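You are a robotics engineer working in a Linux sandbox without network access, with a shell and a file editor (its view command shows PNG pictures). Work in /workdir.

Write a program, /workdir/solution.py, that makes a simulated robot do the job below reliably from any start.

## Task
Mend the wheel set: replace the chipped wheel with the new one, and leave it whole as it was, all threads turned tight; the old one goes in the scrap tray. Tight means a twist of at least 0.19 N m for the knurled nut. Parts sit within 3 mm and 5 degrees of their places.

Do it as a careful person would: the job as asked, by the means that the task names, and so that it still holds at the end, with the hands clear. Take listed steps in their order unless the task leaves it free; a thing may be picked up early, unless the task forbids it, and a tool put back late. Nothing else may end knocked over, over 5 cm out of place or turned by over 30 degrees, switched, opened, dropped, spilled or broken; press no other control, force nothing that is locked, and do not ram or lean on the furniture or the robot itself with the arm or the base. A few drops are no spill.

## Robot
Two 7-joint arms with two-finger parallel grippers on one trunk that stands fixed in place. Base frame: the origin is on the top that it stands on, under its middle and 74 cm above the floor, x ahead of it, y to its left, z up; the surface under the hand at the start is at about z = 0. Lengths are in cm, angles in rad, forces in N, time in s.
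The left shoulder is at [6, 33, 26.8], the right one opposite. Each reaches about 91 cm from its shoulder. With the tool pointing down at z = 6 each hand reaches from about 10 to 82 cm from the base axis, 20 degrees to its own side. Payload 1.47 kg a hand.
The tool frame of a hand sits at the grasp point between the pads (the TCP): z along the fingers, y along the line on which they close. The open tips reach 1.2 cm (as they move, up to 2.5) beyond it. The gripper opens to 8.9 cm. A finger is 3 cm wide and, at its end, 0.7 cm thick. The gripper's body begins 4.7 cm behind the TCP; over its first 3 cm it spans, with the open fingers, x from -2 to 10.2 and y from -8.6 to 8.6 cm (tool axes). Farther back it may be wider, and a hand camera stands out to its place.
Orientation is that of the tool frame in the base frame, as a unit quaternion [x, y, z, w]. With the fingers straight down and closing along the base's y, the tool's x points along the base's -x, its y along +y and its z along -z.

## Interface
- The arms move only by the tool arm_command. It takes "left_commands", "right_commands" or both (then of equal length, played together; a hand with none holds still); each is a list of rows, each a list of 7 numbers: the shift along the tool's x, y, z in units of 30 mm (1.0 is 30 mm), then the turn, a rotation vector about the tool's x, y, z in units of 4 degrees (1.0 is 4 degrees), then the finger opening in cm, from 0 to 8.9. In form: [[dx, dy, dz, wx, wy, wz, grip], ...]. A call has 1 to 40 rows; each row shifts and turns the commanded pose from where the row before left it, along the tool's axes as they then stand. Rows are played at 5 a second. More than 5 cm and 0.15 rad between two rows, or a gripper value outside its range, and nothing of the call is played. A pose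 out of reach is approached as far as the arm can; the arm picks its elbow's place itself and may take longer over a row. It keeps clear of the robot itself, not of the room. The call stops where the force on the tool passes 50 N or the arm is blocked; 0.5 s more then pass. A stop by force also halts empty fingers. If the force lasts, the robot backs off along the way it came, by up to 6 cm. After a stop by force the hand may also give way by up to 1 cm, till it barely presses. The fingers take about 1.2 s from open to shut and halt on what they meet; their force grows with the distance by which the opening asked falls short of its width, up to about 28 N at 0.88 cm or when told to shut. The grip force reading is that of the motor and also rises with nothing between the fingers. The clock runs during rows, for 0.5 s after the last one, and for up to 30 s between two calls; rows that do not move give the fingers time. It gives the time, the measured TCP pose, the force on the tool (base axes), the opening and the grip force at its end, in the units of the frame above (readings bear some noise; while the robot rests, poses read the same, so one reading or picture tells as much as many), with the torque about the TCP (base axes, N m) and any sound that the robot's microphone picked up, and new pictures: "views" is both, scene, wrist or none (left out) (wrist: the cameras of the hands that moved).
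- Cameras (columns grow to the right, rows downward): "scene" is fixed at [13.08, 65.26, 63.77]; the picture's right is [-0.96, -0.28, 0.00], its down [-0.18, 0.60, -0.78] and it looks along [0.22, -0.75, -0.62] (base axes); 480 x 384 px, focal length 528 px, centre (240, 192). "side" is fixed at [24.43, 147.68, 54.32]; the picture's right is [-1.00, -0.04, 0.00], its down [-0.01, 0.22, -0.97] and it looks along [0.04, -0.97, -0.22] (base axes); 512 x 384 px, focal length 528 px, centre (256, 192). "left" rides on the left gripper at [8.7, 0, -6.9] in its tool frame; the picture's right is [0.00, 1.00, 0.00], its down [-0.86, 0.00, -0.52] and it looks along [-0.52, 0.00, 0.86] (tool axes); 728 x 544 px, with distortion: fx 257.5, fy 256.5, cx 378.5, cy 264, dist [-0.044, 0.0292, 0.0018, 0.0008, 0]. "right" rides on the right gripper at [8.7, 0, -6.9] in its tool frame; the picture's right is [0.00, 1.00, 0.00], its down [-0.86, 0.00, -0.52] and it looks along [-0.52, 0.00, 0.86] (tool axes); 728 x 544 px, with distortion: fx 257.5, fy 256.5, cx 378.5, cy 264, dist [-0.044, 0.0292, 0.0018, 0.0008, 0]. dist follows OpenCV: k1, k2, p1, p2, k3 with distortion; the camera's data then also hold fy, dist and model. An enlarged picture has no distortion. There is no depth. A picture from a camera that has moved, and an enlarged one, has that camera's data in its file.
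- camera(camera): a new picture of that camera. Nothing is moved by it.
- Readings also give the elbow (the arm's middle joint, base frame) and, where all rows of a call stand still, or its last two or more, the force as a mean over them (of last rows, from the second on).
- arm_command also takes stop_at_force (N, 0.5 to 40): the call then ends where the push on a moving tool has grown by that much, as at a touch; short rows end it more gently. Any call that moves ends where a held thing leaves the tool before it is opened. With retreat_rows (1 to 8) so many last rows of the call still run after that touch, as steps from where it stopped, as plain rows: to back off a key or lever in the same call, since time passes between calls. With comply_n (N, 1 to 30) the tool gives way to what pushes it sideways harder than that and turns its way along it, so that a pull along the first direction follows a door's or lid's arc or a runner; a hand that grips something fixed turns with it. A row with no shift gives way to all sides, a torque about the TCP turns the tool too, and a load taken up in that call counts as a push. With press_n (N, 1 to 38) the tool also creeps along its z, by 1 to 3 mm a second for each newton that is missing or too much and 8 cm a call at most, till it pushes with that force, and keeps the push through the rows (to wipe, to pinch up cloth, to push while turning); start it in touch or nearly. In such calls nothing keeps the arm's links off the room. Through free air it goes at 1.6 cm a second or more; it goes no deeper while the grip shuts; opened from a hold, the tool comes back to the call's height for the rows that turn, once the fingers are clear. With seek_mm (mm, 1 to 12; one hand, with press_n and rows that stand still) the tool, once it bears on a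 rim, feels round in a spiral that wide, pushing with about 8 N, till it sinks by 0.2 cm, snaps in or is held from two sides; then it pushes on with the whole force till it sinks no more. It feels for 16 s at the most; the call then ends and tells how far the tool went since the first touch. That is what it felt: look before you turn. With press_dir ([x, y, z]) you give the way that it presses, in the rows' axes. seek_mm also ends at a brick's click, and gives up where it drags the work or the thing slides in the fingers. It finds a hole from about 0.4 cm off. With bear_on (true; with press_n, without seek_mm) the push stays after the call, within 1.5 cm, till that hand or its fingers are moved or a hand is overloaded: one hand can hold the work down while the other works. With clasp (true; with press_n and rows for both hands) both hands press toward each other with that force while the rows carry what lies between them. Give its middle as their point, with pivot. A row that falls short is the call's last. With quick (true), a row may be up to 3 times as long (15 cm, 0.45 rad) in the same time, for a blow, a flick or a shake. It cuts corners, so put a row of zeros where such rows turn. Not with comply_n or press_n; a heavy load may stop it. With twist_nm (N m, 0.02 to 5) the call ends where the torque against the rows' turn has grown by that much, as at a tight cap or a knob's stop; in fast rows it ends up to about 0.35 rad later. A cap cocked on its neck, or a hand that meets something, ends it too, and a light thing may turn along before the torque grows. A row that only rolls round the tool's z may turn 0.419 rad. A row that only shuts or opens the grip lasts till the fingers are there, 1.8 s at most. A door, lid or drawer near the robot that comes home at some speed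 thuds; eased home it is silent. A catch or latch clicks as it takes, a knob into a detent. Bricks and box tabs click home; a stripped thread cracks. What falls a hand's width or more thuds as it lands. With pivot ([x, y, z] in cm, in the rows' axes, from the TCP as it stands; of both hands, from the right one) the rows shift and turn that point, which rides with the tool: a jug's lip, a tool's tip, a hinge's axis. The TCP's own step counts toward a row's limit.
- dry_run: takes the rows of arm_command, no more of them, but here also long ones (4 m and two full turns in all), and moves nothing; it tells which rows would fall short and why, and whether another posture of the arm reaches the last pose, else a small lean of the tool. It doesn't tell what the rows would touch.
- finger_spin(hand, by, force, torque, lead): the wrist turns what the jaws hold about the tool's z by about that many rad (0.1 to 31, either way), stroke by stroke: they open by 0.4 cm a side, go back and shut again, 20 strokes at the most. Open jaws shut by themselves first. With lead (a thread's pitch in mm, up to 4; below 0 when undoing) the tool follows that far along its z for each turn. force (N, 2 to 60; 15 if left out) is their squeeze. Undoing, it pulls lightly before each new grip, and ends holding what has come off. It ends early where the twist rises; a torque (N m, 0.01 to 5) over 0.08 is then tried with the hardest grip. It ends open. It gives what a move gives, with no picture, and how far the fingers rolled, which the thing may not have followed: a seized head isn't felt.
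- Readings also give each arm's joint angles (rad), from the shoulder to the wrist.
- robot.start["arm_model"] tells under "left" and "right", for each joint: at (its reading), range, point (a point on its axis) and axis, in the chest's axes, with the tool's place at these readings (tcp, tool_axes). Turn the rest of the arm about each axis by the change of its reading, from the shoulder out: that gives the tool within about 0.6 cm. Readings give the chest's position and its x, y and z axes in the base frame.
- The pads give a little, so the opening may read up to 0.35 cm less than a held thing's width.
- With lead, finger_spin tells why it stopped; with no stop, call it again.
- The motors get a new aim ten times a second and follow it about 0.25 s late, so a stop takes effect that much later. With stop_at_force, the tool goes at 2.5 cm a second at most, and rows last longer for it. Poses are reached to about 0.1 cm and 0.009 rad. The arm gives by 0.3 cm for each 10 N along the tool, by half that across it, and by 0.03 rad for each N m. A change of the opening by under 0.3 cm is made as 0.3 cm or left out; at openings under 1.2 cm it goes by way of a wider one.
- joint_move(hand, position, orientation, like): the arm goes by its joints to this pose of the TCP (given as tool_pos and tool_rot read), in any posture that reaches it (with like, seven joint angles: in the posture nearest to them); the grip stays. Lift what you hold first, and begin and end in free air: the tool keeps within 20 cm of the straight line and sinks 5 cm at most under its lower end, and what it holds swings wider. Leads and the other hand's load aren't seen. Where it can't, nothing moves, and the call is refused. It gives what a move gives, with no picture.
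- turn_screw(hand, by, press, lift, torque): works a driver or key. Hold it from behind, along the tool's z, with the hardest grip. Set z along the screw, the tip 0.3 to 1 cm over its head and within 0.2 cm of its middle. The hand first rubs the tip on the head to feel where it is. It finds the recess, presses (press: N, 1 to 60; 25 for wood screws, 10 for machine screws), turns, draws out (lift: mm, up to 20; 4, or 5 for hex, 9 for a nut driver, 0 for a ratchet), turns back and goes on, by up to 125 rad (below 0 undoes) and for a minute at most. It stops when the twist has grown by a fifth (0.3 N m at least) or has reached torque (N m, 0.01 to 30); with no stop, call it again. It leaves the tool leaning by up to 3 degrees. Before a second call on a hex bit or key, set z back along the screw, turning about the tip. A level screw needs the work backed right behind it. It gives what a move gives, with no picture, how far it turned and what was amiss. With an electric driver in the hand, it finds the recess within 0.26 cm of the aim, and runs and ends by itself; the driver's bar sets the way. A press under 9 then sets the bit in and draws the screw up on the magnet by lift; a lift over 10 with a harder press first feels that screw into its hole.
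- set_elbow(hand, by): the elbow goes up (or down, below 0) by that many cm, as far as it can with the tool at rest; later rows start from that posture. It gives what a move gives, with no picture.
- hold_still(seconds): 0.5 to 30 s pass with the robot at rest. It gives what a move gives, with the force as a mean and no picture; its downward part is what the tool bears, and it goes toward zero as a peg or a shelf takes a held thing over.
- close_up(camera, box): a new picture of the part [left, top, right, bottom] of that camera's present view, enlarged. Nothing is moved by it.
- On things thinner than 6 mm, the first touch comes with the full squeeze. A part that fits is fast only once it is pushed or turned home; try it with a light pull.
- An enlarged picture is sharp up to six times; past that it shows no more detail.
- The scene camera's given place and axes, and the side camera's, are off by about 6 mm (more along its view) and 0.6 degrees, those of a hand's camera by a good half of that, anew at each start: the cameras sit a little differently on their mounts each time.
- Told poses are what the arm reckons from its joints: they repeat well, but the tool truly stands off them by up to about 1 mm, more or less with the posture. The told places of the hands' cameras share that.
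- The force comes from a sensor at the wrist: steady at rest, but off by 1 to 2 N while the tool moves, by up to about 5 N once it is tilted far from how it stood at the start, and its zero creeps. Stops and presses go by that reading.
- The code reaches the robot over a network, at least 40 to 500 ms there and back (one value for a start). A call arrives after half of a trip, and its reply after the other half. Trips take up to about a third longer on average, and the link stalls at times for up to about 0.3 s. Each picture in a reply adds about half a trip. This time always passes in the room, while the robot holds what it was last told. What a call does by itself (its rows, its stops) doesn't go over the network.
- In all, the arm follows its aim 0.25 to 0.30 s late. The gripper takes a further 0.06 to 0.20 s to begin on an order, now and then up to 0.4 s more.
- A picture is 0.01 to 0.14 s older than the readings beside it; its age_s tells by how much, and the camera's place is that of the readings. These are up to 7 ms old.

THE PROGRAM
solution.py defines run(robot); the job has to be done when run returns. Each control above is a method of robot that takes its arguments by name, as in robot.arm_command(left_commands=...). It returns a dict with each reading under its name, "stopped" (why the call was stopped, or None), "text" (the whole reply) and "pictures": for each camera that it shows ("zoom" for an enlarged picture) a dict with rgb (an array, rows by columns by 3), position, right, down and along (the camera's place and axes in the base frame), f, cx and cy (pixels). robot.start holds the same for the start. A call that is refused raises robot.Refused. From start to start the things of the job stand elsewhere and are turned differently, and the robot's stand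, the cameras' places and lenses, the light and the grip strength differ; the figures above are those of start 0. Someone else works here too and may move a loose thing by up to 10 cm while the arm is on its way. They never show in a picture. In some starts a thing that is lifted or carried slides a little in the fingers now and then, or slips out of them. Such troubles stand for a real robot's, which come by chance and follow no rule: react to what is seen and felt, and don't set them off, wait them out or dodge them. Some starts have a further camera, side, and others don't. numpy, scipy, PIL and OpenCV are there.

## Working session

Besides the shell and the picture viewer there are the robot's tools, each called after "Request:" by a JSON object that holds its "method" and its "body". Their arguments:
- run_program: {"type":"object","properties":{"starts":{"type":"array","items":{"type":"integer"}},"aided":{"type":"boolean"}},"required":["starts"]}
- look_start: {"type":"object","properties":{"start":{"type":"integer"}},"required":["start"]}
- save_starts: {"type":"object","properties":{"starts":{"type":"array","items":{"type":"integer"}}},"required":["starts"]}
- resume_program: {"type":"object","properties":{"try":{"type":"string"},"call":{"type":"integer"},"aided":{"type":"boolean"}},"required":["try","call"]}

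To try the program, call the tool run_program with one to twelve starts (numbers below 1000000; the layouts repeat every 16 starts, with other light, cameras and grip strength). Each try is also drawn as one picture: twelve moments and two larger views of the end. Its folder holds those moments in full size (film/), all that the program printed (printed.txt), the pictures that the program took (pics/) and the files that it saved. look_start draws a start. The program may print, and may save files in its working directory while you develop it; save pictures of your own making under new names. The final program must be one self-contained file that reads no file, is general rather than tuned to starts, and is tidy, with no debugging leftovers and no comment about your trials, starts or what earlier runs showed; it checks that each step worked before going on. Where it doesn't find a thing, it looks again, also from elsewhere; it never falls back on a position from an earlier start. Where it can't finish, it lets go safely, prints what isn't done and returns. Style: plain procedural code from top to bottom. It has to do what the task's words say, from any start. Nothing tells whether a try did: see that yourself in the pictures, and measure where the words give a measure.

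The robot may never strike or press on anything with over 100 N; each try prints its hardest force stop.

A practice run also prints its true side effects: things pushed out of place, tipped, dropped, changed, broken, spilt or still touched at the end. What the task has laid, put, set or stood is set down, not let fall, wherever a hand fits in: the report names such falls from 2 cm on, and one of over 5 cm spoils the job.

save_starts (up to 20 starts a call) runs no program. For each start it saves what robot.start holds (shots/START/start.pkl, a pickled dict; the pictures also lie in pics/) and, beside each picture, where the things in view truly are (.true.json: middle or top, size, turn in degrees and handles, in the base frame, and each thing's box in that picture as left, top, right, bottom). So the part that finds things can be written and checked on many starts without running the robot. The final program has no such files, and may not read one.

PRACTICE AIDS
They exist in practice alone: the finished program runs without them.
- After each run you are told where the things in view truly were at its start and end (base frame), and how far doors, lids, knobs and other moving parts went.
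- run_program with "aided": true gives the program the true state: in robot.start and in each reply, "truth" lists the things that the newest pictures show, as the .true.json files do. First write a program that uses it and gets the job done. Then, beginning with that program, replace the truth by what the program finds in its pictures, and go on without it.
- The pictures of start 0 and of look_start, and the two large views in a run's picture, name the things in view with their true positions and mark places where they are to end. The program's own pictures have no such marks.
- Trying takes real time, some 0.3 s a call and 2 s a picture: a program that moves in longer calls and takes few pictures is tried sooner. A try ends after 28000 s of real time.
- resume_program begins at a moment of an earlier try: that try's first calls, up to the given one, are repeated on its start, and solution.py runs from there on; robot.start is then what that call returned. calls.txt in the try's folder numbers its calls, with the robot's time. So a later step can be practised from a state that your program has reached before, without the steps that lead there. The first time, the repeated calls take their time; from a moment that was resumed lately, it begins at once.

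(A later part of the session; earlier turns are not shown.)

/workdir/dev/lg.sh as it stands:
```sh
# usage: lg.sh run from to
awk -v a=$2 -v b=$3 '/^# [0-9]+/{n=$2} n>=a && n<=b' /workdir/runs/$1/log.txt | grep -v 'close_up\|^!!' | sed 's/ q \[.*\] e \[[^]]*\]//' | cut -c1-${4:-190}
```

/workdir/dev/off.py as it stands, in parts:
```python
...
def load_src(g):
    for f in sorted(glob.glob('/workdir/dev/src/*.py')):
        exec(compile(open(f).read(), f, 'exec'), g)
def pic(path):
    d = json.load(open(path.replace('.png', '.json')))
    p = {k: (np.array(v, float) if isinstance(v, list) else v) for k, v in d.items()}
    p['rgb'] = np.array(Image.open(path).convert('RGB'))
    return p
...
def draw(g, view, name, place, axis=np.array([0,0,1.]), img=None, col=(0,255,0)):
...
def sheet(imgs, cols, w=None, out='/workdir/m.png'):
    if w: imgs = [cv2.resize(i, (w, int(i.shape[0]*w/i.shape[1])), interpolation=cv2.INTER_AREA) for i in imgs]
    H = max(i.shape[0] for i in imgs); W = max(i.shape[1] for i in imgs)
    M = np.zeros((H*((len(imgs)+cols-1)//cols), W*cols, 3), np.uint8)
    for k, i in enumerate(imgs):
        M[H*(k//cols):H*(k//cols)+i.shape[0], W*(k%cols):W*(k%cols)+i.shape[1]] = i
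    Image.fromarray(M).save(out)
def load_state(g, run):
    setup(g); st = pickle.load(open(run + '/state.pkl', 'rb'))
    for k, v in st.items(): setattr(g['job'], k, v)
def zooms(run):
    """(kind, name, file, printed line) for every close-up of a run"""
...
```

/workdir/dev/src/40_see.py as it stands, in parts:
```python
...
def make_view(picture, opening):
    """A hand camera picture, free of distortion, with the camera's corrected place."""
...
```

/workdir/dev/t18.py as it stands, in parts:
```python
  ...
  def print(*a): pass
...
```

```bash
cd /workdir; sh dev/lg.sh 022_start11 340 382 150; python3 - <<'E'
import pickle
s=pickle.load(open('/workdir/shots/0/start.pkl','rb'))
m=s['arm_model']['left']
print(m['range'])
E
```

```text
# 341 follow<travel<spindle_heading t588 [21.21, -9.26, 20.06] az-106/45 F [0.0, -0.5, -1.3] Tz 0.01 o 2.76 28.0  
   TRUE clamping flange [21.0, -10.0, 17.4] tilt 0 yaw -90.0 [16.5, 18.2]
   gauge flange shift [ 0.01 -0.03 -0.09] world [0.04 0.04 0.07] pitch 0.5 support 0.93
# 343 slide_on<put_on t590 [21.16, -9.38, 19.74] az-106/45 F [0.5, -0.6, -1.2] Tz -0.06 o 2.76 27.7  
# 344 feel_down<work_down<slide_on t593 [21.17, -9.36, 15.56] az-105/45 F [0.5, -0.3, -1.1] Tz -0.04 o 2.76 27.8 TOUCH 13  
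   work_down flange over rest 1.32 [0.  0.3 0.1]
   TRUE clamping flange [21.0, -10.0, 12.9] tilt 5 yaw -91.0 [11.9, 13.9]
   gauge flange shift [-0.08 -0.01  0.06] world [ 0.01  0.01 -0.1 ] pitch 4.4 support 0.97
# 346 work_down<slide_on<put_on t594 [21.19, -9.34, 15.88] az-105/45 F [-0.1, -0.3, -1.4] Tz 0.02 o 2.76 28.0  
# 347 feel_down<work_down<slide_on t597 [21.2, -9.37, 14.86] az-105/45 F [0.1, -0.1, -0.1] Tz -0.02 o 2.76 28.5 TOUCH 8 : 
   work_down flange over rest 0.52 [-0.4  0.5  1.1]
   TRUE clamping flange [21.0, -10.0, 12.2] tilt 5 yaw -91.0 [11.2, 13.2]
   gauge flange shift [ 0.   -0.   -0.01] world [0. 0. 0.] pitch 4.9 support 0.99
# 349 work_down<slide_on<put_on t598 [21.2, -9.37, 14.86] az-105/45 F [1.8, -3.1, -6.8] Tz -0.02 o 2.76 27.8  
# 350 feel_down<work_down<slide_on t600 [21.21, -9.37, 14.86] az-105/45 F [0.2, -0.4, -0.3] Tz -0.04 o 2.76 27.5 TOUCH 7 : 
   work_down flange over rest 0.52 [-0.3  0.2  0.9]
   TRUE clamping flange [21.0, -10.0, 12.2] tilt 5 yaw -91.0 [11.2, 13.2]
   gauge flange shift [ 0.   -0.   -0.01] world [0. 0. 0.] pitch 5.0 support 0.98
# 352 work_down<slide_on<put_on t602 [21.15, -9.33, 15.19] az-105/45 F [1.7, -1.2, -0.8] Tz 0.01 o 2.76 27.3  
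# 353 feel_down<work_down<slide_on t604 [21.2, -9.34, 14.85] az-105/45 F [0.7, -0.5, 0.4] Tz -0.03 o 2.76 27.4 TOUCH 6 : 
   work_down flange over rest 0.52 [0.2 0.1 1.6]
   TRUE clamping flange [21.0, -10.0, 12.2] tilt 5 yaw -91.0 [11.2, 13.2]
   gauge flange shift [-0.    0.    0.01] world [-0.   -0.   -0.01] pitch 4.6 support 0.97
# 355 work_down<slide_on<put_on t605 [21.18, -9.37, 15.16] az-105/45 F [0.5, -0.5, -0.9] Tz -0.03 o 2.76 27.9  
# 356 feel_down<work_down<slide_on t607 [21.2, -9.34, 14.83] az-105/45 F [0.0, -0.5, 0.0] Tz 0.0 o 2.76 27.7 TOUCH 7 : 
   work_down flange over rest 0.49 [-0.5  0.1  1.2]
   TRUE clamping flange [21.0, -10.0, 12.2] tilt 5 yaw -91.0 [11.2, 13.2]
   gauge flange shift [ 0.    0.   -0.01] world [0. 0. 0.] pitch 4.9 support 0.99
# 358 work_down<slide_on<put_on t608 [21.18, -9.34, 15.17] az-105/45 F [1.5, -0.6, -0.2] Tz 0.03 o 2.76 27.8  
# 359 feel_down<work_down<slide_on t610 [21.18, -9.36, 14.85] az-105/45 F [0.6, -0.6, 0.2] Tz -0.01 o 2.76 27.8 TOUCH 7 : 
   work_down flange over rest 0.52 [0.1 0.  1.4]
   TRUE clamping flange [21.0, -10.0, 12.2] tilt 4 yaw -91.0 [11.2, 13.2]
   gauge flange shift [-0.    0.    0.01] world [-0.   -0.   -0.01] pitch 4.3 support 0.95
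# 361 work_down<slide_on<put_on t612 [21.18, -9.33, 15.17] az-105/45 F [2.5, -1.4, -0.7] Tz -0.03 o 2.76 27.7  
# 362 feel_down<work_down<slide_on t614 [21.19, -9.33, 14.85] az-105/45 F [0.9, -0.2, 0.4] Tz -0.04 o 2.76 27.8 TOUCH 8 : 
   work_down flange over rest 0.51 [0.4 0.4 1.6]
   TRUE clamping flange [21.0, -10.0, 12.2] tilt 4 yaw -91.0 [11.2, 13.2]
   gauge flange shift [ 0.01  0.   -0.  ] world [-0.   -0.    0.01] pitch 4.3 support 0.95
# 364 work_down<slide_on<put_on t615 [21.17, -9.32, 15.18] az-105/45 F [2.5, -1.8, -0.8] Tz -0.04 o 2.76 27.9  
# 365 slide_on<put_on t618 [21.11, -9.33, 20.12] az-105/45 F [0.2, 0.1, -1.2] Tz -0.01 o 2.76 27.9  
   TRUE clamping flange [20.9, -10.0, 17.5] tilt 4 yaw -91.0 [16.5, 18.4]
   gauge flange shift [ 0.   -0.    0.01] world [-0.   -0.01 -0.  ] pitch 3.5 support 1.00
# 367 slide_on<put_on t619 [21.11, -9.37, 19.86] az-105/45 F [0.2, 0.0, -0.8] Tz -0.01 o 2.76 27.7  
# 368 feel_down<work_down<slide_on t623 [21.16, -9.44, 15.47] az-105/45 F [0.3, -0.4, -0.9] Tz -0.03 o 2.76 27.9 TOUCH 14  
   work_down flange over rest 1.14 [ 0.1 -0.4 -0.1]
   TRUE clamping flange [21.0, -10.1, 12.8] tilt 7 yaw -91.0 [11.8, 13.9]
   gauge flange shift [ 0.03  0.   -0.03] world [-0.    0.    0.05] pitch 4.7 support 0.94
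# 370 work_down<slide_on<put_on t624 [21.16, -9.39, 15.76] az-105/45 F [0.4, -0.4, -1.0] Tz -0.04 o 2.76 28.1  
# 371 feel_down<work_down<slide_on t626 [21.17, -9.39, 15.13] az-105/45 F [0.4, -0.3, -0.4] Tz -0.03 o 2.76 27.5 TOUCH 6 : 
   work_down flange over rest 0.85 [ 0.2 -0.3  0.4]
   TRUE clamping flange [21.0, -10.1, 12.5] tilt 7 yaw -92.0 [11.4, 13.5]
   gauge flange shift [ 0.    0.   -0.01] world [-0.    0.    0.01] pitch 5.1 support 0.99
# 373 work_down<slide_on<put_on t627 [21.18, -9.42, 15.45] az-105/45 F [0.4, -0.6, -0.3] Tz -0.06 o 2.76 27.4  
# 374 feel_down<work_down<slide_on t629 [21.18, -9.4, 15.12] az-105/45 F [0.1, -0.1, -0.1] Tz -0.02 o 2.76 28.3 TOUCH 4 : 
   work_down flange over rest 0.84 [-0.1 -0.1  0.7]
   TRUE clamping flange [21.0, -10.1, 12.4] tilt 7 yaw -92.0 [11.4, 13.5]
   gauge flange shift [ 0.01  0.   -0.01] world [0.   0.   0.02] pitch 5.0 support 0.99
# 376 work_down<slide_on<put_on t630 [21.18, -9.43, 15.43] az-105/45 F [0.2, -0.2, -0.3] Tz -0.02 o 2.76 27.9  
# 377 feel_down<work_down<slide_on t632 [21.18, -9.36, 15.09] az-105/45 F [0.5, -0.1, -0.5] Tz -0.02 o 2.76 28.1 TOUCH 6 : 
   work_down flange over rest 0.83 [ 0.3 -0.1  0.3]
   TRUE clamping flange [21.0, -10.1, 12.4] tilt 6 yaw -92.0 [11.4, 13.5]
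   gauge flange shift [ 0.   -0.    0.01] world [-0. -0. -0.] pitch 4.6 support 0.99
# 379 work_down<slide_on<put_on t633 [21.19, -9.42, 15.38] az-105/45 F [0.1, -0.5, -0.5] Tz -0.02 o 2.76 28.2  
# 380 feel_down<work_down<slide_on t635 [21.2, -9.38, 15.08] az-105/45 F [0.3, -0.5, -0.5] Tz -0.03 o 2.76 27.9 TOUCH 6 : 
   work_down flange over rest 0.82 [ 0.1 -0.5  0.3]
   TRUE clamping flange [21.0, -10.1, 12.4] tilt 6 yaw -92.0 [11.4, 13.5]
   gauge flange shift [0. 0. 0.] world [-0. -0. -0.] pitch 4.4 support 0.99
# 382 work_down<slide_on<put_on t636 [21.19, -9.38, 15.38] az-105/45 F [0.0, -0.1, -0.7] Tz 0.0 o 2.76 27.6  
[[-3.05433, 3.05433], [-2.02458, 2.05949], [-3.05433, 3.05433], [-0.05236, 3.15905], [-3.05433, 3.05433], [-1.65806, 3.10669], [-3.05433, 3.05433]]
```

```bash
cd /workdir; sh dev/lg.sh 022_start7 99 122 170; echo; sh dev/lg.sh 022_start3 180 212 170; cat dev/t19.py; ls runs/022_start7/pics | head -80 | tr '\n' ' '
```

```text
# 99 recover t219 [20.92, -10.02, 21.38] az-71/0 F [0.0, 0.0, -0.2] Tz 0.0 o 5.28 0.0  
# 100 camera full_view<likely_places<search
   ranked []
# 102 follow<travel<overview t225 [27.99, 7.97, 32.94] az-160/30 F [-0.2, 0.1, 0.0] Tz -0.03 o 8.88 0.1  
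# 103 camera overview<likely_places<search
# 105 follow<travel<overview t233 [26.02, -4.03, 33.0] az-20/15 F [-0.3, 0.0, 0.3] Tz 0.02 o 8.88 0.1  
# 106 set_elbow t234 [26.01, -4.02, 32.99] az-20/15 F [-0.4, 0.2, 0.3] Tz 0.02 o 8.88 0.0  ['left hand out of reach, approached as far as the arm can: row 1']
# 107 camera overview<likely_places<search
# 109 follow<travel<overview t240 [21.0, -11.95, 33.02] az-90/30 F [-0.4, 0.1, -0.3] Tz 0.04 o 8.88 0.1  
# 110 camera overview<likely_places<search
# 112 follow<travel<overview t243 [30.06, -22.06, 32.93] az-130/30 F [0.1, 0.3, 0.4] Tz -0.01 o 8.88 0.1  
# 113 camera overview<likely_places<search
   ranked [(0.47, [33.4, -4.9, 0.0]), (0.46, [21.4, -39.8, 0.0]), (0.41, [20.8, -16.8, 0.0])]
   ranked [(0.15, [21.2, -40.8, 0.0]), (0.11, [33.8, -4.8, 0.0])]
# 115 follow<travel<look_closer t256 [33.4, -4.96, 7.49] az-174/0 F [-0.5, -0.2, 0.3] Tz 0.0 o 8.88 0.0  
   TRUE knurled nut [20.8, -41.6, 1.8] tilt 90 yaw 78.0 [-0.4, 4.0]
   inspect nut [33.7  -5.6   0.82] axis [0.8  0.01 0.6 ] ev -4.5 support 0.63 True
# 118 follow<travel<look_closer t264 [21.35, -39.78, 7.5] az-133/45 F [0.1, 0.6, 0.1] Tz 0.01 o 8.88 0.0  
   TRUE knurled nut [20.8, -41.6, 1.8] tilt 90 yaw 78.0 [-0.4, 4.0]
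   inspect nut [ 21.23 -40.61  -0.  ] axis [ 0. -0.  1.] ev -4.5 support 0.38 True
# 121 follow<travel<look_closer t272 [20.73, -16.87, 12.04] az-73/0 F [-0.3, 0.0, 0.3] Tz 0.0 o 8.88 0.0  
   TRUE knurled nut [20.8, -41.6, 1.8] tilt 90 yaw 78.0 [-0.4, 4.0]
   inspect nut [ 20.51 -17.27   2.29] axis [-0.   -0.89 -0.46] ev -2.5 support 0.67 True
   trouble the nut was not found

   gauge long spacer shift [-0.04  0.07  0.07] world [-0.08 -0.   -0.07] pitch 0.7 support 0.85
# 182 follow<travel<set_down t361 [23.57, -27.32, 12.75] az-129/45 F [-0.3, 0.0, -1.1] Tz 0.07 o 4.4 0.2  ['heard: thud']
   trouble the long spacer slipped out of the hand
# 183 set_fingers<let_go<release t362 [23.5, -27.31, 12.7] az-129/45 F [-0.4, -0.3, -0.9] Tz 0.04 o 4.88 0.0  
# 184 hold_still t364 [23.5, -27.31, 12.7] az-129/45 F [-0.4, -0.2, -0.9] Tz 0.05 o 4.88 0.1  
# 185 recover t365 [23.5, -27.31, 12.7] az-129/45 F [-0.6, -0.3, -1.1] Tz 0.06 o 4.88 0.1  
# 186 camera full_view<likely_places<search
   ranked []
# 188 follow<travel<overview t370 [27.93, 8.04, 33.08] az-160/30 F [-0.5, -0.1, -1.0] Tz 0.02 o 8.88 0.0  
# 189 camera overview<likely_places<search
# 191 follow<travel<overview t377 [25.99, -4.0, 33.0] az-20/15 F [-0.1, -0.2, -0.1] Tz 0.03 o 8.88 0.1  
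# 192 set_elbow t378 [26.03, -4.0, 33.01] az-20/15 F [-0.4, -0.1, -0.2] Tz 0.04 o 8.88 0.0  ['left hand out of reach, approached as far as the arm can: row 1']
# 193 camera overview<likely_places<search
# 195 follow<travel<overview t382 [21.02, -12.05, 32.95] az-90/30 F [-0.2, -0.5, -0.5] Tz 0.04 o 8.88 0.1  
# 196 camera overview<likely_places<search
# 198 follow<travel<overview t385 [30.09, -21.95, 32.98] az-130/30 F [-0.2, -0.5, -0.2] Tz 0.01 o 8.88 0.2  
# 199 camera overview<likely_places<search
   ranked []
   ranked [(0.06, [34.2, -28.0, 0.0]), (0.04, [31.8, 1.0, 0.0]), (0.03, [31.8, -19.2, 0.0]), (0.01, [28.2, -21.5, 0.0])]
# 201 follow<travel<look_closer t397 [34.25, -28.0, 7.6] az-65/0 F [0.0, -0.5, 0.4] Tz 0.01 o 8.88 0.0  
   inspect long spacer [ 33.9  -29.69   0.84] axis [0.1  0.87 0.48] ev -7.2 support 0.33 True
# 204 follow<travel<look_closer t402 [31.67, 1.01, 7.42] az-51/0 F [-0.3, -0.2, 0.0] Tz 0.02 o 8.88 0.0  
   inspect long spacer [31.4  -0.63  0.97] axis [0.1  0.9  0.42] ev -6.0 support 0.44 True
# 207 follow<travel<look_closer t406 [31.78, -19.27, 7.37] az-64/0 F [0.4, -0.3, -0.4] Tz 0.01 o 8.88 0.1  
   inspect long spacer [ 31.57 -20.67   0.97] axis [-0.57  0.63  0.53] ev -4.8 support 0.29 True
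# 210 follow<travel<look_closer t410 [28.24, -21.5, 7.51] az-68/0 F [-0.1, -0.1, 0.1] Tz 0.01 o 8.88 0.0  
   inspect long spacer [ 27.59 -23.69   0.93] axis [-0.63  0.59  0.51] ev -7.0 support 0.23 True
   trouble the long spacer was not found
# 212 hold_still t414 [28.21, -21.5, 7.5] az-68/0 F [0.0, 0.0, 0.1] Tz 0.01 o 8.88 0.0  
import sys, time, re; sys.path.insert(0,'/workdir/dev')
from off import *
load_src(globals())
imgs=[]
want=[('021_start11','long spacer',0,0.6),('021_start3','long spacer',0,0.6),('020_start71','long spacer',0.6,1),('018_start60','long spacer',0.6,1),('020_start75','new wheel',0.5,0.66),('020_start75','white wheel',0.5,0.7),('020_start72','new wheel',0.5,0.66),('020_start83','new wheel',0.5,0.66),('020_start75','nut',0.5,0.7)]
for run,nm,lo,hi in want:
    run='/workdir/runs/'+run; load_state(globals(),run)
    for kind,name,f,line,o,l in zooms(run):
        if kind=='onspindle' and name==nm and lo<float(re.search(r'support (\S+)',line).group(1))<=hi:
            v=make_view(pic(f),o); g=np.array(re.search(r'\[([^]]*)\]',line).group(1).split(),float)
            imgs.append(draw(globals(),v,name,g)); print(run[-11:],line); break
sheet(imgs,3,480)
000_left.json 000_left.png 000_right.json 000_right.png 000_scene.json 000_scene.png 000_side.json 000_side.png 006_left.json 006_left.png 011_left.json 011_left.png 015_left.json 015_left.png 018_left.json 018_left.png 019_zoom.json 019_zoom.png 024_zoom.json 024_zoom.png 027_zoom.json 027_zoom.png 031_zoom.json 031_zoom.png 036_zoom.json 036_zoom.png 040_zoom.json 040_zoom.png 044_zoom.json 044_zoom.png 051_zoom.json 051_zoom.png 054_zoom.json 054_zoom.png 059_zoom.json 059_zoom.png 063_zoom.json 063_zoom.png 111_zoom.json 111_zoom.png 119_zoom.json 119_zoom.png 120_zoom.json 120_zoom.png 122_zoom.json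 122_zoom.png 123_zoom.json 123_zoom.png 125_left.json 125_left.png 128_left.json 128_left.png 133_left.json 133_left.png 137_left.json 137_left.png 140_left.json 140_left.png 144_zoom.json 144_zoom.png 147_zoom.json 147_zoom.png 151_zoom.json 151_zoom.png 155_zoom.json 155_zoom.png 157_zoom.json 157_zoom.png 159_zoom.json 159_zoom.png 160_zoom.json 160_zoom.png 162_left.json 162_left.png 166_left.json 166_left.png 171_left.json 171_left.png 174_left.json 174_left.png 
```

```bash
cd /workdir; sh dev/lg.sh 022_start5 400 452 170; cat dev/mont.py dev/t15.py dev/off.py
```

```text
# 400 rise<pick_up<fetch t710 [29.33, -27.22, 6.0] az-104/45 F [-1.4, -0.2, -0.4] Tz 0.12 o 2.81 28.0  
# 402 follow<travel<spindle_heading t713 [20.55, -18.51, 19.79] az-110/45 F [-1.5, 0.0, 0.4] Tz 0.15 o 3.96 0.1  ['heard: thud']
   trouble the flange slipped out of the hand
# 403 set_fingers<let_go<release t714 [20.57, -18.54, 19.76] az-110/45 F [-1.1, -0.3, 0.6] Tz 0.11 o 5.68 0.1  
# 404 hold_still t716 [20.57, -18.54, 19.77] az-110/45 F [-1.0, -0.5, 0.3] Tz 0.08 o 5.68 0.1  
# 405 recover t717 [20.57, -18.54, 19.77] az-110/45 F [-1.0, -0.5, 0.5] Tz 0.08 o 5.68 0.2  
# 406 camera full_view<likely_places<search
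   ranked []
# 408 follow<travel<overview t722 [28.0, 8.04, 32.97] az-160/30 F [-0.9, -0.8, 0.8] Tz -0.03 o 8.88 0.1  
# 409 set_elbow t724 [28.02, 8.01, 32.97] az-160/30 F [-0.5, -0.3, 0.5] Tz -0.02 o 8.88 0.1  ['left hand out of reach, approached as far as the arm can: row 1']
# 410 camera overview<likely_places<search
# 412 follow<travel<overview t730 [25.98, -3.99, 33.02] az-20/15 F [-0.5, -0.2, 0.5] Tz -0.01 o 8.88 0.0  
# 413 camera overview<likely_places<search
# 415 follow<travel<overview t735 [21.05, -11.96, 33.03] az-90/30 F [-0.9, -0.2, 0.6] Tz 0.05 o 8.88 0.2  
# 416 set_elbow t736 [21.0, -11.96, 32.98] az-90/30 F [-0.9, -0.4, 0.6] Tz 0.06 o 8.88 0.0  ['left hand out of reach, approached as far as the arm can: row 1']
# 417 camera overview<likely_places<search
# 419 follow<travel<overview t739 [30.06, -21.99, 33.0] az-130/30 F [-0.7, -0.3, 0.2] Tz 0.02 o 8.88 0.0  
# 420 set_elbow t740 [30.05, -21.98, 32.98] az-130/30 F [-0.9, -0.4, 0.6] Tz 0.02 o 8.88 0.0  ['left hand out of reach, approached as far as the arm can: row 1']
# 421 camera overview<likely_places<search
   ranked [(0.52, [22.3, -18.5, 0.0])]
   ranked [(0.15, [22.0, -18.5, 0.0]), (0.06, [26.2, -12.5, 0.0]), (0.05, [27.0, -24.0, 0.0]), (0.02, [20.2, 8.0, 0.0]), (0.02, [29.8, -1.5, 0.0])]
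# 423 follow<travel<look_closer t754 [22.36, -18.36, 12.0] az-42/0 F [-0.8, 0.0, 0.5] Tz -0.01 o 8.88 0.1  
# 424 set_elbow t755 [22.34, -18.46, 12.07] az-42/0 F [-0.5, -0.3, 0.7] Tz 0.0 o 8.88 0.0  ['left hand out of reach, approached as far as the arm can: row 1']
   TRUE clamping flange [21.6, -18.5, 1.4] tilt 147 yaw 171.0 [-0.5, 3.3]
   inspect flange [ 21.72 -18.48   0.8 ] axis [-0.56  0.03 -0.83] ev 15.0 support 0.88 True
# 427 follow<travel<pick_up t766 [22.06, -18.47, 7.55] az177/12 F [-0.3, -0.5, 0.4] Tz -0.03 o 5.68 0.1  
# 428 set_elbow t767 [22.01, -18.45, 7.58] az177/12 F [-0.6, -0.3, 0.8] Tz -0.03 o 5.68 0.1  ['left hand out of reach, approached as far as the arm can: row 1']
   TRUE clamping flange [21.6, -18.5, 1.4] tilt 147 yaw 171.0 [-0.5, 3.3]
   inspect flange [ 21.46 -18.46   0.62] axis [-0.42  0.02 -0.91] ev -2.8 support 0.38 True
# 430 camera full_view<likely_places<search
   ranked []
# 432 follow<travel<overview t776 [27.91, 8.02, 32.92] az-160/30 F [-0.3, -0.4, -0.3] Tz -0.03 o 8.88 0.1  
# 433 set_elbow t778 [27.94, 8.01, 32.92] az-160/30 F [-0.6, -0.4, 0.5] Tz -0.02 o 8.88 0.1  ['left hand out of reach, approached as far as the arm can: row 1']
# 434 camera overview<likely_places<search
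# 436 follow<travel<overview t784 [26.07, -3.95, 33.0] az-20/15 F [-0.7, -0.3, 0.9] Tz 0.0 o 8.88 0.1  
# 437 camera overview<likely_places<search
# 439 follow<travel<overview t789 [20.99, -11.98, 33.04] az-90/30 F [-1.0, -0.5, 0.7] Tz 0.07 o 8.88 0.0  
# 440 set_elbow t790 [21.07, -11.97, 32.95] az-90/30 F [-1.1, -0.4, 0.5] Tz 0.08 o 8.88 0.0  ['left hand out of reach, approached as far as the arm can: row 1']
# 441 camera overview<likely_places<search
# 443 follow<travel<overview t793 [29.99, -22.0, 33.05] az-130/30 F [-0.7, -0.4, 0.6] Tz 0.02 o 8.88 0.1  
# 444 set_elbow t794 [30.02, -22.02, 33.05] az-130/30 F [-0.9, -0.6, 0.3] Tz 0.02 o 8.88 0.2  ['left hand out of reach, approached as far as the arm can: row 1']
# 445 camera overview<likely_places<search
   ranked [(0.53, [22.2, -18.4, 0.0])]
   ranked [(0.15, [22.0, -18.5, 0.0]), (0.06, [26.2, -12.5, 0.0]), (0.05, [27.0, -24.0, 0.0]), (0.02, [20.2, 8.0, 0.0]), (0.02, [29.8, -1.5, 0.0])]
# 447 follow<travel<look_closer t809 [22.32, -18.46, 11.92] az-42/0 F [-0.3, -0.6, 1.0] Tz -0.01 o 8.88 0.1  
# 448 set_elbow t810 [22.3, -18.49, 11.99] az-42/0 F [-0.3, -0.5, 1.0] Tz -0.02 o 8.88 0.1  ['left hand out of reach, approached as far as the arm can: row 1']
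   TRUE clamping flange [21.6, -18.5, 1.4] tilt 147 yaw 171.0 [-0.5, 3.3]
   inspect flange [ 21.7 -18.5   0.8] axis [-0.56  0.02 -0.83] ev 14.0 support 0.85 True
# 451 follow<travel<pick_up t820 [22.01, -18.61, 7.53] az178/12 F [-0.6, -0.5, 0.9] Tz -0.02 o 5.68 0.0  
# 452 set_elbow t821 [22.01, -18.57, 7.51] az178/12 F [-0.3, -0.5, 0.7] Tz -0.04 o 5.68 0.1  ['left hand out of reach, approached as far as the arm can: row 1']
import sys
from PIL import Image, ImageDraw
def mont(files,out,cols=2,w=None):
    ims=[Image.open(f).convert('RGB') for f in files]
    if w: ims=[i.resize((w,int(i.height*w/i.width)),Image.LANCZOS) for i in ims]
    W=max(i.width for i in ims);H=max(i.height for i in ims)
    rows=(len(ims)+cols-1)//cols
    M=Image.new('RGB',(W*cols,H*rows))
    for k,i in enumerate(ims):
        ImageDraw.Draw(i).text((3,3),files[k][-28:],fill=(255,255,0))
        M.paste(i,(W*(k%cols),H*(k//cols)))
    M.save(out)
if __name__=='__main__':
    mont(sys.argv[3:],'/workdir/m.png',int(sys.argv[1]),int(sys.argv[2]))
import sys, time, re; sys.path.insert(0,'/workdir/dev')
from off import *
load_src(globals())
for run in sys.argv[1:]:
  load_state(globals(),run); out=[]
  for kind,name,f,line,o,l in zooms(run):
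    v=make_view(pic(f),o)
    if kind=='inspect':
        g=np.array(re.search(r'\[([^]]*)\]',line).group(1).split(),float)
        t=time.time(); fit=see_lie(v,name,g)
        merit=fit.evidence/(2*np.pi*radius_of(name))
        tr=re.search(r'TRUE (.*)',l)
        if '019' in run:
            print('%-12s'%name,f[-12:-9],fit.place,'tilt %3.0f sup %.2f merit %.2f %s'%(tilt_of(fit.axis),fit.support,merit,has_colours(v,name,fit.place,fit.axis)), tr and tr.group(1)[:70])
        else: out.append('%s %.2f/%.2f%s'%(name[:3],fit.support,merit,' T%.0f'%tilt_of(fit.axis) if tilt_of(fit.axis)>1 else ''))
  print(run[-11:], '; '.join(out))
import glob, json, pickle, numpy as np, cv2, sys
from PIL import Image
np.set_printoptions(precision=3, suppress=True, linewidth=150)
def load_src(g):
    for f in sorted(glob.glob('/workdir/dev/src/*.py')):
        exec(compile(open(f).read(), f, 'exec'), g)
def pic(path):
    d = json.load(open(path.replace('.png', '.json')))
    p = {k: (np.array(v, float) if isinstance(v, list) else v) for k, v in d.items()}
    p['rgb'] = np.array(Image.open(path).convert('RGB'))
    return p
def setup(g, opening=8.9):
    job = g['job']; d = pickle.load(open('/workdir/shots/0/start.pkl', 'rb'))
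    R = g['Rotation'].from_quat(d['left_tool_rot']).as_matrix(); p = d['pictures']['left']
    job.mount_axes = R.T @ np.column_stack([p['right'], p['down'], p['along']])
    job.mount_place = R.T @ (p['position'] - d['left_tool_pos'])
    job.camera_shift = np.zeros(3); job.camera_turn = np.eye(3); job.focal_scale = 1.0
    job.reply = {'left_opening': opening}
    job.shoulder = {'left': np.array([6, 33, 26.8]), 'right': np.array([6, -33, 26.8])}
def draw(g, view, name, place, axis=np.array([0,0,1.]), img=None, col=(0,255,0)):
    img = np.clip(view.rgb, 0, 255).astype(np.uint8).copy() if img is None else img
    m = place + g['to_middle'](name)
    P, T = g['outline'](name, view.position - m, axis, 60)
    Q = m + P
    sh = g['edges_in_sight'](view, Q)
    for u, s in zip(g['project'](view, Q), sh):
        cv2.circle(img, tuple(np.round(u*16).astype(int)), 20, col if s else (255,0,255), -1, cv2.LINE_AA, 4)
    return img
def sheet(imgs, cols, w=None, out='/workdir/m.png'):
    if w: imgs = [cv2.resize(i, (w, int(i.shape[0]*w/i.shape[1])), interpolation=cv2.INTER_AREA) for i in imgs]
    H = max(i.shape[0] for i in imgs); W = max(i.shape[1] for i in imgs)
    M = np.zeros((H*((len(imgs)+cols-1)//cols), W*cols, 3), np.uint8)
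    for k, i in enumerate(imgs):
        M[H*(k//cols):H*(k//cols)+i.shape[0], W*(k%cols):W*(k%cols)+i.shape[1]] = i
    Image.fromarray(M).save(out)
def load_state(g, run):
    setup(g); st = pickle.load(open(run + '/state.pkl', 'rb'))
    for k, v in st.items(): setattr(g['job'], k, v)
def zooms(run):
    """(kind, name, file, printed line) for every close-up of a run"""
    import re
    fs = sorted(glob.glob(run + '/pics/*zoom.png'), key=lambda f: int(f.split('/')[-1].split('_')[0]))
    L = open(run + '/printed.txt' if not glob.glob(run + '/log.txt') else run + '/log.txt').read().split('\n'); out = []; k = 0; o = 8.9
    for i, l in enumerate(L):
        m = re.search(r' o ([0-9.]+) ', l)
        if m and l.startswith('#'): o = float(m.group(1))
        if l.startswith('#') and ' close_up' in l:
            j = i + 1 + L[i+1].startswith('   TRUE')
            m = re.match(r'\s+(inspect|gauge|onspindle) ([a-z ]+?) (\[|shift)', L[j])
            if m: out.append((m.group(1), m.group(2), fs[k], L[j], o, l + (L[i+1] if j > i + 1 else '')))
            k += 1
    return out
```

```bash
cd /workdir; rm -f m.png; cat > dev/t22.py <<'E'
import sys, time, re; sys.path.insert(0,'/workdir/dev')
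from off import *
load_src(globals())
imgs=[]
def pick(run,nm,ks):
    run='/workdir/runs/'+run; load_state(globals(),run)
    L=[z for z in zooms(run) if z[0]=='inspect' and z[1]==nm]
    for k in ks:
        kind,name,f,line,o,l=L[k]
        v=make_view(pic(f),o); g,a=[np.array(x.split(),float) for x in re.findall(r'\[([^]]*)\]',line)[:2]]
        imgs.append(draw(globals(),v,name,g,a/np.linalg.norm(a))); print(run[-11:],f[-12:],line)
pick('022_start7','nut',[1]); pick('022_start5','flange',[2,3]); pick('022_start11','cap',[0,1]); pick('022_start3','long spacer',[0])
sheet(imgs,3,480)
E
python3 dev/t22.py
```

```text
/022_start7 147_zoom.png    inspect nut [ 21.23 -40.61  -0.  ] axis [ 0. -0.  1.] ev -4.5 support 0.38 True
/022_start5 474_zoom.png    inspect flange [ 21.72 -18.48   0.8 ] axis [-0.56  0.03 -0.83] ev 15.0 support 0.88 True
/022_start5 478_zoom.png    inspect flange [ 21.46 -18.46   0.62] axis [-0.42  0.02 -0.91] ev -2.8 support 0.38 True
022_start11 060_zoom.png    inspect cap [ 33.7  -16.42   0.44] axis [ 0.37 -0.03 -0.93] ev 9.0 support 0.82 True
022_start11 558_zoom.png    inspect cap [ 33.7  -16.42   0.46] axis [ 0.36 -0.03 -0.93] ev 9.0 support 0.84 True
/022_start3 238_zoom.png    inspect long spacer [ 33.9  -29.69   0.84] axis [0.1  0.87 0.48] ev -7.2 support 0.33 True
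```

View /workdir/m.png

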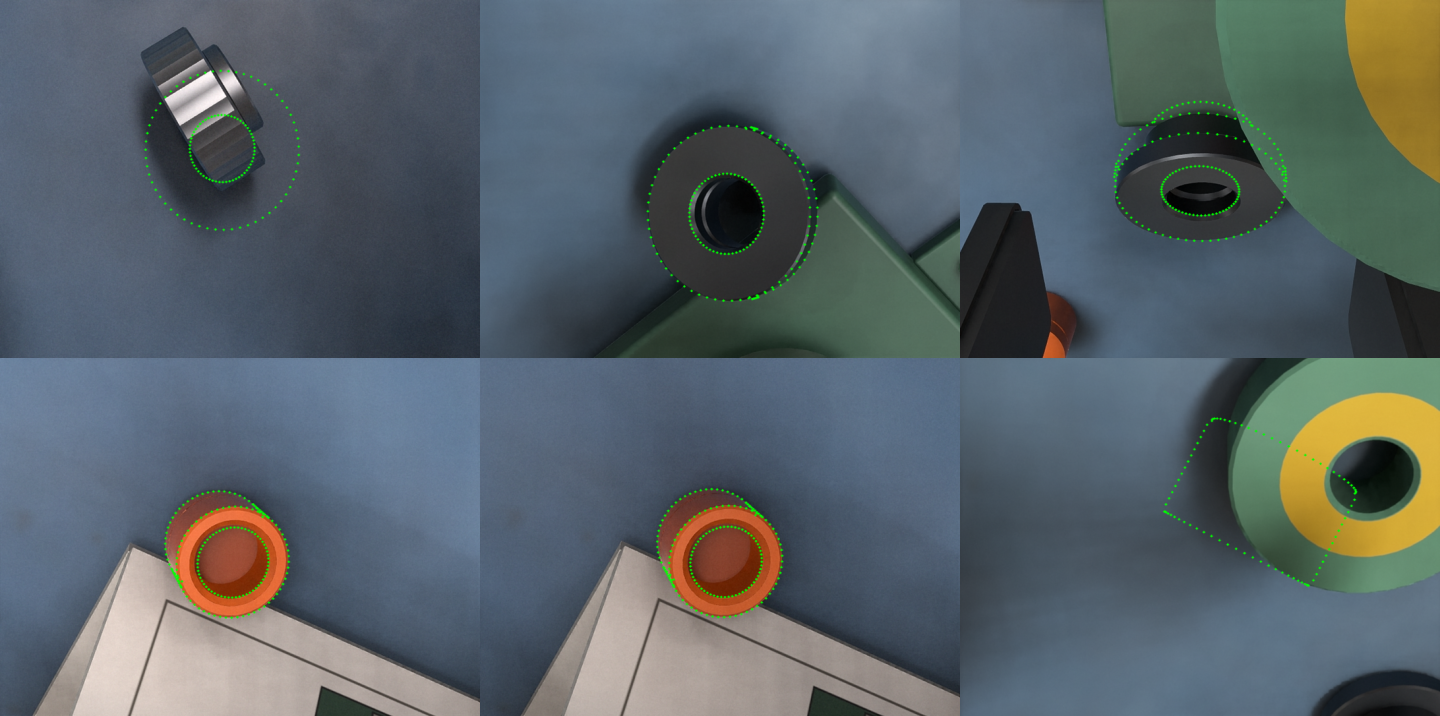

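```bash
cd /workdir; rm -f m.png; ls runs/022_start3/film | tr '\n' ' '; ls runs/022_start3/pics | grep left.png | tr '\n' ' '; python3 dev/mont.py 3 480 $(ls runs/022_start3/film/*.png | sed -n '6,8p') $(ls runs/022_start3/pics/2[23]*left.png | head -5 | tail -4); sh dev/lg.sh 022_start5 745 950 150 | grep -v 'overview\|set_elbow\|ranked\|camera\|dry NO\|hold_still\|recover'
```

```text
00_0s.png 01_25s.png 02_56s.png 03_89s.png 04_113s.png 05_151s.png 06_199s.png 07_260s.png 08_325s.png 09_431s.png 10_534s.png 11_633s.png 000_left.png 006_left.png 011_left.png 015_left.png 018_left.png 057_left.png 119_left.png 122_left.png 127_left.png 130_left.png 133_left.png 141_left.png 145_left.png 149_left.png 152_left.png 155_left.png 221_left.png 224_left.png 228_left.png 232_left.png 235_left.png 258_left.png 261_left.png 265_left.png 268_left.png 271_left.png 294_left.png 297_left.png 301_left.png 304_left.png 307_left.png 334_left.png 339_left.png 343_left.png 346_left.png 349_left.png 372_left.png 375_left.png 379_left.png 382_left.png 385_left.png # 745 set_fingers<take_hold<pick_up t1525 [21.83, -18.46, 3.76] az177/12 F [-1.2, -0.3, 0.9] Tz -0.03 o 3.96 27.6  
# 746 rise<pick_up<fetch t1527 [21.82, -18.48, 6.32] az177/12 F [-1.4, -0.7, 0.2] Tz -0.04 o 3.96 27.4  
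# 749 follow<travel<set_down t1533 [30.14, 13.83, 5.94] az-96/65 F [-1.7, -0.7, -0.6] Tz 0.22 o 3.96 27.3  
# 751 feel_down<set_down<put_aside t1537 [30.19, 13.78, 3.28] az-96/65 F [-1.8, -0.4, 1.4] Tz 0.25 o 3.96 26.8 TOUCH 10  
   set_down flange [30.   12.03  0.47]
# 752 set_fingers<let_go<set_down t1538 [30.19, 13.78, 3.27] az-96/65 F [-2.1, -0.9, 1.2] Tz 0.26 o 5.68 0.0  
# 753 rise<set_down<put_aside t1540 [30.09, 13.79, 7.22] az-96/65 F [-2.5, -0.5, 0.4] Tz 0.32 o 5.68 0.0  
   inspect flange [28.91 10.81  1.21] axis [ 0.92 -0.4   0.02] ev -13.8 support 0.21 True
# 756 follow<travel<pick_up t1546 [29.73, 12.83, 7.5] az-76/45 F [-1.3, -0.3, 1.2] Tz 0.14 o 5.68 0.1  
   inspect flange [30.2  10.48  1.19] axis [ 0.92  0.38 -0.01] ev -12.8 support 0.11 True
# 774 follow<travel<look_closer t1587 [29.11, 8.26, 7.52] az-47/0 F [-0.9, -0.6, 1.0] Tz -0.02 o 8.88 0.0  
   inspect flange [28.92  7.95  0.08] axis [-0.  0. -1.] ev 15.5 support 0.86 True
# 777 follow<travel<pick_up t1592 [28.69, 7.94, 6.91] az-168/20 F [-1.6, -0.5, 1.0] Tz -0.01 o 5.68 0.1  
   inspect flange [28.9   8.    0.02] axis [-0. -0. -1.] ev 21.5 support 0.92 True
# 779 pick_up<fetch<put_on t1594 [28.79, 8.02, 5.34] az-167/20 F [-0.7, -0.7, 1.7] Tz -0.01 o 5.68 0.1  
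# 780 pick_up<fetch<put_on t1596 [28.78, 7.98, 2.89] az-168/20 F [-1.0, -1.0, 1.1] Tz 0.02 o 5.68 0.1  
# 781 set_fingers<take_hold<pick_up t1598 [28.77, 8.0, 2.89] az-168/20 F [-1.1, -0.6, 1.5] Tz 0.01 o 3.92 27.9  
# 782 rise<pick_up<fetch t1599 [28.81, 8.04, 5.27] az-168/20 F [-1.3, -0.5, 0.4] Tz 0.0 o 3.92 27.5  
# 785 follow<travel<set_down t1606 [30.15, 14.16, 5.48] az-95/65 F [-1.5, -0.3, 0.2] Tz 0.19 o 3.92 27.6  
# 787 feel_down<set_down<put_aside t1611 [30.23, 14.13, 2.4] az-96/65 F [-1.7, -0.5, 1.6] Tz 0.22 o 3.92 27.1 TOUCH 12  
   set_down flange [30.05 12.09  0.06]
# 788 set_fingers<let_go<set_down t1612 [30.24, 14.13, 2.39] az-96/65 F [-1.8, -1.0, 0.8] Tz 0.22 o 5.64 0.0  
# 789 rise<set_down<put_aside t1614 [30.15, 14.05, 6.36] az-96/65 F [-1.9, -0.2, 0.6] Tz 0.24 o 5.64 0.1  
   TRUE clamping flange [29.8, 9.2, 0.8] tilt 180 yaw -56.0 [0.0, 1.6]
   inspect flange [30.24 10.49 -0.  ] axis [ 0.  0. -1.] ev -3.8 support 0.42 True
# 792 follow<travel<pick_up t1621 [29.85, 12.93, 7.56] az-76/45 F [-1.6, -0.4, 1.1] Tz 0.17 o 5.64 0.0  
   TRUE clamping flange [29.8, 9.2, 0.8] tilt 180 yaw -56.0 [0.0, 1.6]
   inspect flange [30.13 10.55  0.48] axis [-0.23  0.43 -0.87] ev -8.5 support 0.32 True
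# 809 follow<travel<look_closer t1661 [29.73, 9.34, 7.46] az-45/0 F [-1.1, -0.8, 1.1] Tz -0.02 o 8.88 0.0  
   TRUE clamping flange [29.8, 9.2, 0.8] tilt 180 yaw -56.0 [0.0, 1.6]
   inspect flange [29.8   9.24  0.06] axis [ 0.  0. -1.] ev 18.2 support 0.88 True
# 812 follow<travel<pick_up t1667 [29.64, 9.27, 6.86] az-165/20 F [-1.1, -0.5, 1.5] Tz -0.01 o 5.68 0.2  
   TRUE clamping flange [29.8, 9.2, 0.8] tilt 180 yaw -56.0 [0.0, 1.6]
   inspect flange [29.75  9.26  0.01] axis [-0. -0. -1.] ev 19.8 support 0.91 True
# 814 pick_up<fetch<put_on t1668 [29.56, 9.17, 5.32] az-165/20 F [-1.4, -0.3, 0.7] Tz -0.01 o 5.68 0.0  
# 815 pick_up<fetch<put_on t1670 [29.67, 9.21, 2.83] az-165/20 F [-1.3, -0.6, 1.2] Tz -0.01 o 5.68 0.0  
# 816 set_fingers<take_hold<pick_up t1672 [29.66, 9.2, 2.85] az-165/20 F [-1.1, -0.7, 1.4] Tz 0.0 o 3.96 27.6  
# 817 rise<pick_up<fetch t1674 [29.62, 9.27, 5.27] az-165/20 F [-0.9, -0.7, 0.4] Tz 0.0 o 3.96 27.1  
# 820 follow<travel<set_down t1680 [30.32, 14.03, 5.49] az-96/65 F [-1.5, -0.7, 0.3] Tz 0.19 o 1.72 1.5 stopped in row 19 : the held thing left the to
   trouble the flange slipped out of the hand
# 821 set_fingers<let_go<release t1682 [30.32, 14.03, 5.49] az-96/65 F [-1.7, -0.7, 0.4] Tz 0.21 o 5.68 0.1  
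# 839 follow<travel<look_closer t1724 [29.87, 7.75, 7.47] az-47/0 F [-1.4, -0.5, 0.6] Tz -0.02 o 8.88 0.0  
   TRUE clamping flange [29.8, 7.8, 0.8] tilt 180 yaw 16.0 [0.0, 1.6]
   inspect flange [29.85  7.75  0.06] axis [ 0.  0. -1.] ev 14.5 support 0.82 True
# 842 follow<travel<pick_up t1729 [29.67, 7.77, 6.86] az-167/20 F [-1.0, -0.8, 1.1] Tz 0.0 o 5.68 0.1  
   TRUE clamping flange [29.8, 7.8, 0.8] tilt 180 yaw 16.0 [0.0, 1.6]
   inspect flange [29.83  7.79  0.02] axis [-0. -0. -1.] ev 20.8 support 0.92 True
# 844 pick_up<fetch<put_on t1731 [29.71, 7.68, 5.4] az-167/20 F [-1.1, -0.5, 1.5] Tz 0.0 o 5.68 0.0  
# 845 pick_up<fetch<put_on t1733 [29.74, 7.68, 2.83] az-167/20 F [-1.2, -0.6, 0.8] Tz -0.01 o 5.68 0.0  
# 846 set_fingers<take_hold<pick_up t1735 [29.74, 7.68, 2.85] az-167/20 F [-1.1, -0.4, 1.1] Tz -0.01 o 3.96 27.6  
# 847 rise<pick_up<fetch t1736 [29.72, 7.79, 5.29] az-167/20 F [-0.8, -0.6, -0.1] Tz -0.01 o 3.96 27.2  
# 850 follow<travel<set_down t1740 [29.82, 8.45, 6.35] az-158/10 F [-0.9, -1.1, 0.9] Tz 0.0 o 5.2 0.1  
   trouble the flange slipped out of the hand
# 851 set_fingers<let_go<release t1741 [29.79, 8.42, 6.33] az-158/10 F [-1.0, -1.3, 0.9] Tz -0.01 o 5.68 0.0  
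# 868 follow<travel<look_closer t1778 [30.87, 8.21, 7.48] az-45/0 F [-0.9, -0.8, 0.6] Tz -0.01 o 8.88 0.0  
   TRUE clamping flange [30.9, 8.0, 0.8] tilt 180 yaw 9.0 [0.0, 1.6]
   inspect flange [30.92  8.01  0.06] axis [ 0.  0. -1.] ev 17.2 support 0.89 True
# 871 follow<travel<pick_up t1785 [30.91, 8.2, 6.93] az165/20 F [-1.0, -0.9, 1.2] Tz 0.03 o 5.68 0.1  
   TRUE clamping flange [30.9, 8.0, 0.8] tilt 180 yaw 9.0 [0.0, 1.6]
   inspect flange [30.86  8.05  0.01] axis [-0.  0. -1.] ev 19.0 support 0.89 True
# 873 pick_up<fetch<put_on t1786 [30.71, 8.07, 5.36] az165/20 F [-0.8, -1.0, 1.0] Tz 0.04 o 5.68 0.0  
# 874 pick_up<fetch<put_on t1788 [30.79, 8.17, 2.88] az165/20 F [-1.2, -0.7, 1.0] Tz 0.04 o 5.68 0.1  
# 875 set_fingers<take_hold<pick_up t1790 [30.77, 8.16, 2.89] az165/20 F [-1.2, -0.6, 1.1] Tz 0.03 o 3.96 27.8  
# 876 rise<pick_up<fetch t1791 [30.73, 8.14, 5.28] az165/20 F [-1.1, -1.0, -0.4] Tz 0.05 o 3.96 27.8  
# 879 follow<travel<set_down t1798 [30.24, 14.18, 5.52] az-95/65 F [-1.9, -0.7, 0.0] Tz 0.24 o 3.96 27.9  
# 880 feel_down<set_down<put_aside t1802 [30.2, 14.1, 2.4] az-96/65 F [-1.5, 0.1, 1.6] Tz 0.2 o 3.96 27.6 TOUCH 13  
   set_down flange [30.07 12.04  0.07]
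# 881 set_fingers<let_go<set_down t1803 [30.19, 14.1, 2.39] az-96/65 F [-1.7, -0.6, 0.7] Tz 0.21 o 5.72 0.2  
# 882 rise<set_down<put_aside t1804 [30.12, 14.1, 6.34] az-96/65 F [-2.2, -0.5, 0.5] Tz 0.28 o 5.72 0.1  
   TRUE clamping flange [29.2, 8.3, 0.8] tilt 180 yaw 107.0 [0.0, 1.6]
   inspect flange [29.06 10.7   1.2 ] axis [ 0.91 -0.41  0.05] ev -11.8 support 0.28 True
# 885 follow<travel<pick_up t1810 [29.87, 12.78, 7.58] az-76/45 F [-1.0, -0.5, 0.8] Tz 0.11 o 5.72 0.0  
   TRUE clamping flange [29.2, 8.3, 0.8] tilt 180 yaw 107.0 [0.0, 1.6]
   inspect flange [29.66 10.59  1.17] axis [-0.74 -0.67 -0.  ] ev -11.5 support 0.23 True
# 902 follow<travel<look_closer t1850 [29.32, 8.5, 7.46] az-47/0 F [-0.6, -1.4, 0.9] Tz -0.01 o 8.88 0.0  
   TRUE clamping flange [29.2, 8.3, 0.8] tilt 180 yaw 107.0 [0.0, 1.6]
   inspect flange [29.26  8.33  0.06] axis [ 0.  0. -1.] ev 16.2 support 0.84 True
# 905 follow<travel<pick_up t1856 [29.14, 8.33, 6.88] az-167/20 F [0.0, -0.6, 1.4] Tz 0.02 o 5.68 0.1  
   TRUE clamping flange [29.2, 8.3, 0.8] tilt 180 yaw 107.0 [0.0, 1.6]
   inspect flange [29.22  8.35  0.  ] axis [-0. -0. -1.] ev 22.2 support 0.94 True
# 907 pick_up<fetch<put_on t1858 [29.01, 8.39, 5.28] az-167/20 F [-1.0, -0.7, 0.8] Tz 0.01 o 5.68 0.0  
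# 908 pick_up<fetch<put_on t1860 [29.09, 8.33, 2.8] az-167/20 F [-0.9, -1.0, 0.8] Tz 0.02 o 5.68 0.3  
# 909 set_fingers<take_hold<pick_up t1862 [29.1, 8.31, 2.82] az-167/20 F [-0.8, -1.1, 0.7] Tz 0.02 o 3.96 27.2  
# 910 rise<pick_up<fetch t1863 [29.05, 8.38, 5.28] az-167/20 F [-0.8, -1.0, -0.1] Tz 0.02 o 3.96 27.5  
# 913 follow<travel<set_down t1869 [30.27, 14.06, 5.45] az-96/65 F [-1.4, -0.8, -0.4] Tz 0.19 o 3.96 27.5  
# 914 feel_down<set_down<put_aside t1872 [30.29, 14.02, 2.37] az-96/65 F [-1.3, -1.0, 0.6] Tz 0.2 o 3.96 27.1 TOUCH 13  
   set_down flange [30.08 12.03  0.04]
# 915 set_fingers<let_go<set_down t1874 [30.29, 14.03, 2.37] az-96/65 F [-1.5, -1.0, 0.4] Tz 0.19 o 5.68 0.0  
# 916 rise<set_down<put_aside t1875 [30.27, 14.0, 6.4] az-96/65 F [-1.6, -1.4, 0.7] Tz 0.2 o 5.68 0.1  
   TRUE clamping flange [30.4, 8.3, 0.8] tilt 180 yaw -157.0 [0.0, 1.6]
   inspect flange [30.07 10.8   1.18] axis [ 0.93 -0.35  0.08] ev -12.0 support 0.25 True
# 919 follow<travel<pick_up t1881 [29.88, 12.84, 7.55] az-76/45 F [-1.3, -0.8, 0.5] Tz 0.15 o 5.68 0.0  
   TRUE clamping flange [30.4, 8.3, 0.8] tilt 180 yaw -157.0 [0.0, 1.6]
   inspect flange [29.56 10.55  1.17] axis [-0.38 -0.92  0.06] ev -11.0 support 0.19 True
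# 936 follow<travel<look_closer t1921 [30.4, 8.26, 7.47] az-45/0 F [-0.8, -1.2, 0.9] Tz -0.02 o 8.88 0.0  
   TRUE clamping flange [30.4, 8.3, 0.8] tilt 180 yaw -157.0 [0.0, 1.6]
   inspect flange [30.39  8.32  0.05] axis [ 0. -0. -1.] ev 17.2 support 0.87 True
# 939 follow<travel<pick_up t1928 [30.2, 8.33, 6.81] az165/20 F [-1.3, -1.0, 0.5] Tz 0.06 o 5.68 0.1  
   TRUE clamping flange [30.4, 8.3, 0.8] tilt 180 yaw -157.0 [0.0, 1.6]
   inspect flange [30.36  8.31  0.02] axis [-0.  0. -1.] ev 20.2 support 0.90 True
# 941 pick_up<fetch<put_on t1930 [30.25, 8.32, 5.41] az164/20 F [-0.8, -0.9, 1.1] Tz 0.03 o 5.68 0.0  
# 942 pick_up<fetch<put_on t1932 [30.27, 8.3, 2.87] az165/20 F [-0.9, -1.3, 0.5] Tz 0.06 o 5.68 0.1  
# 943 set_fingers<take_hold<pick_up t1934 [30.23, 8.31, 2.85] az164/20 F [-1.3, -1.5, 1.4] Tz 0.07 o 3.96 26.8  
# 944 rise<pick_up<fetch t1935 [30.26, 8.37, 5.34] az164/20 F [-1.1, -1.5, 1.0] Tz 0.08 o 3.96 0.0  
   trouble the flange slipped out of the hand
# 945 set_fingers<let_go<release t1936 [30.27, 8.28, 5.34] az164/20 F [-1.2, -1.3, 0.7] Tz 0.07 o 5.68 0.1  
```

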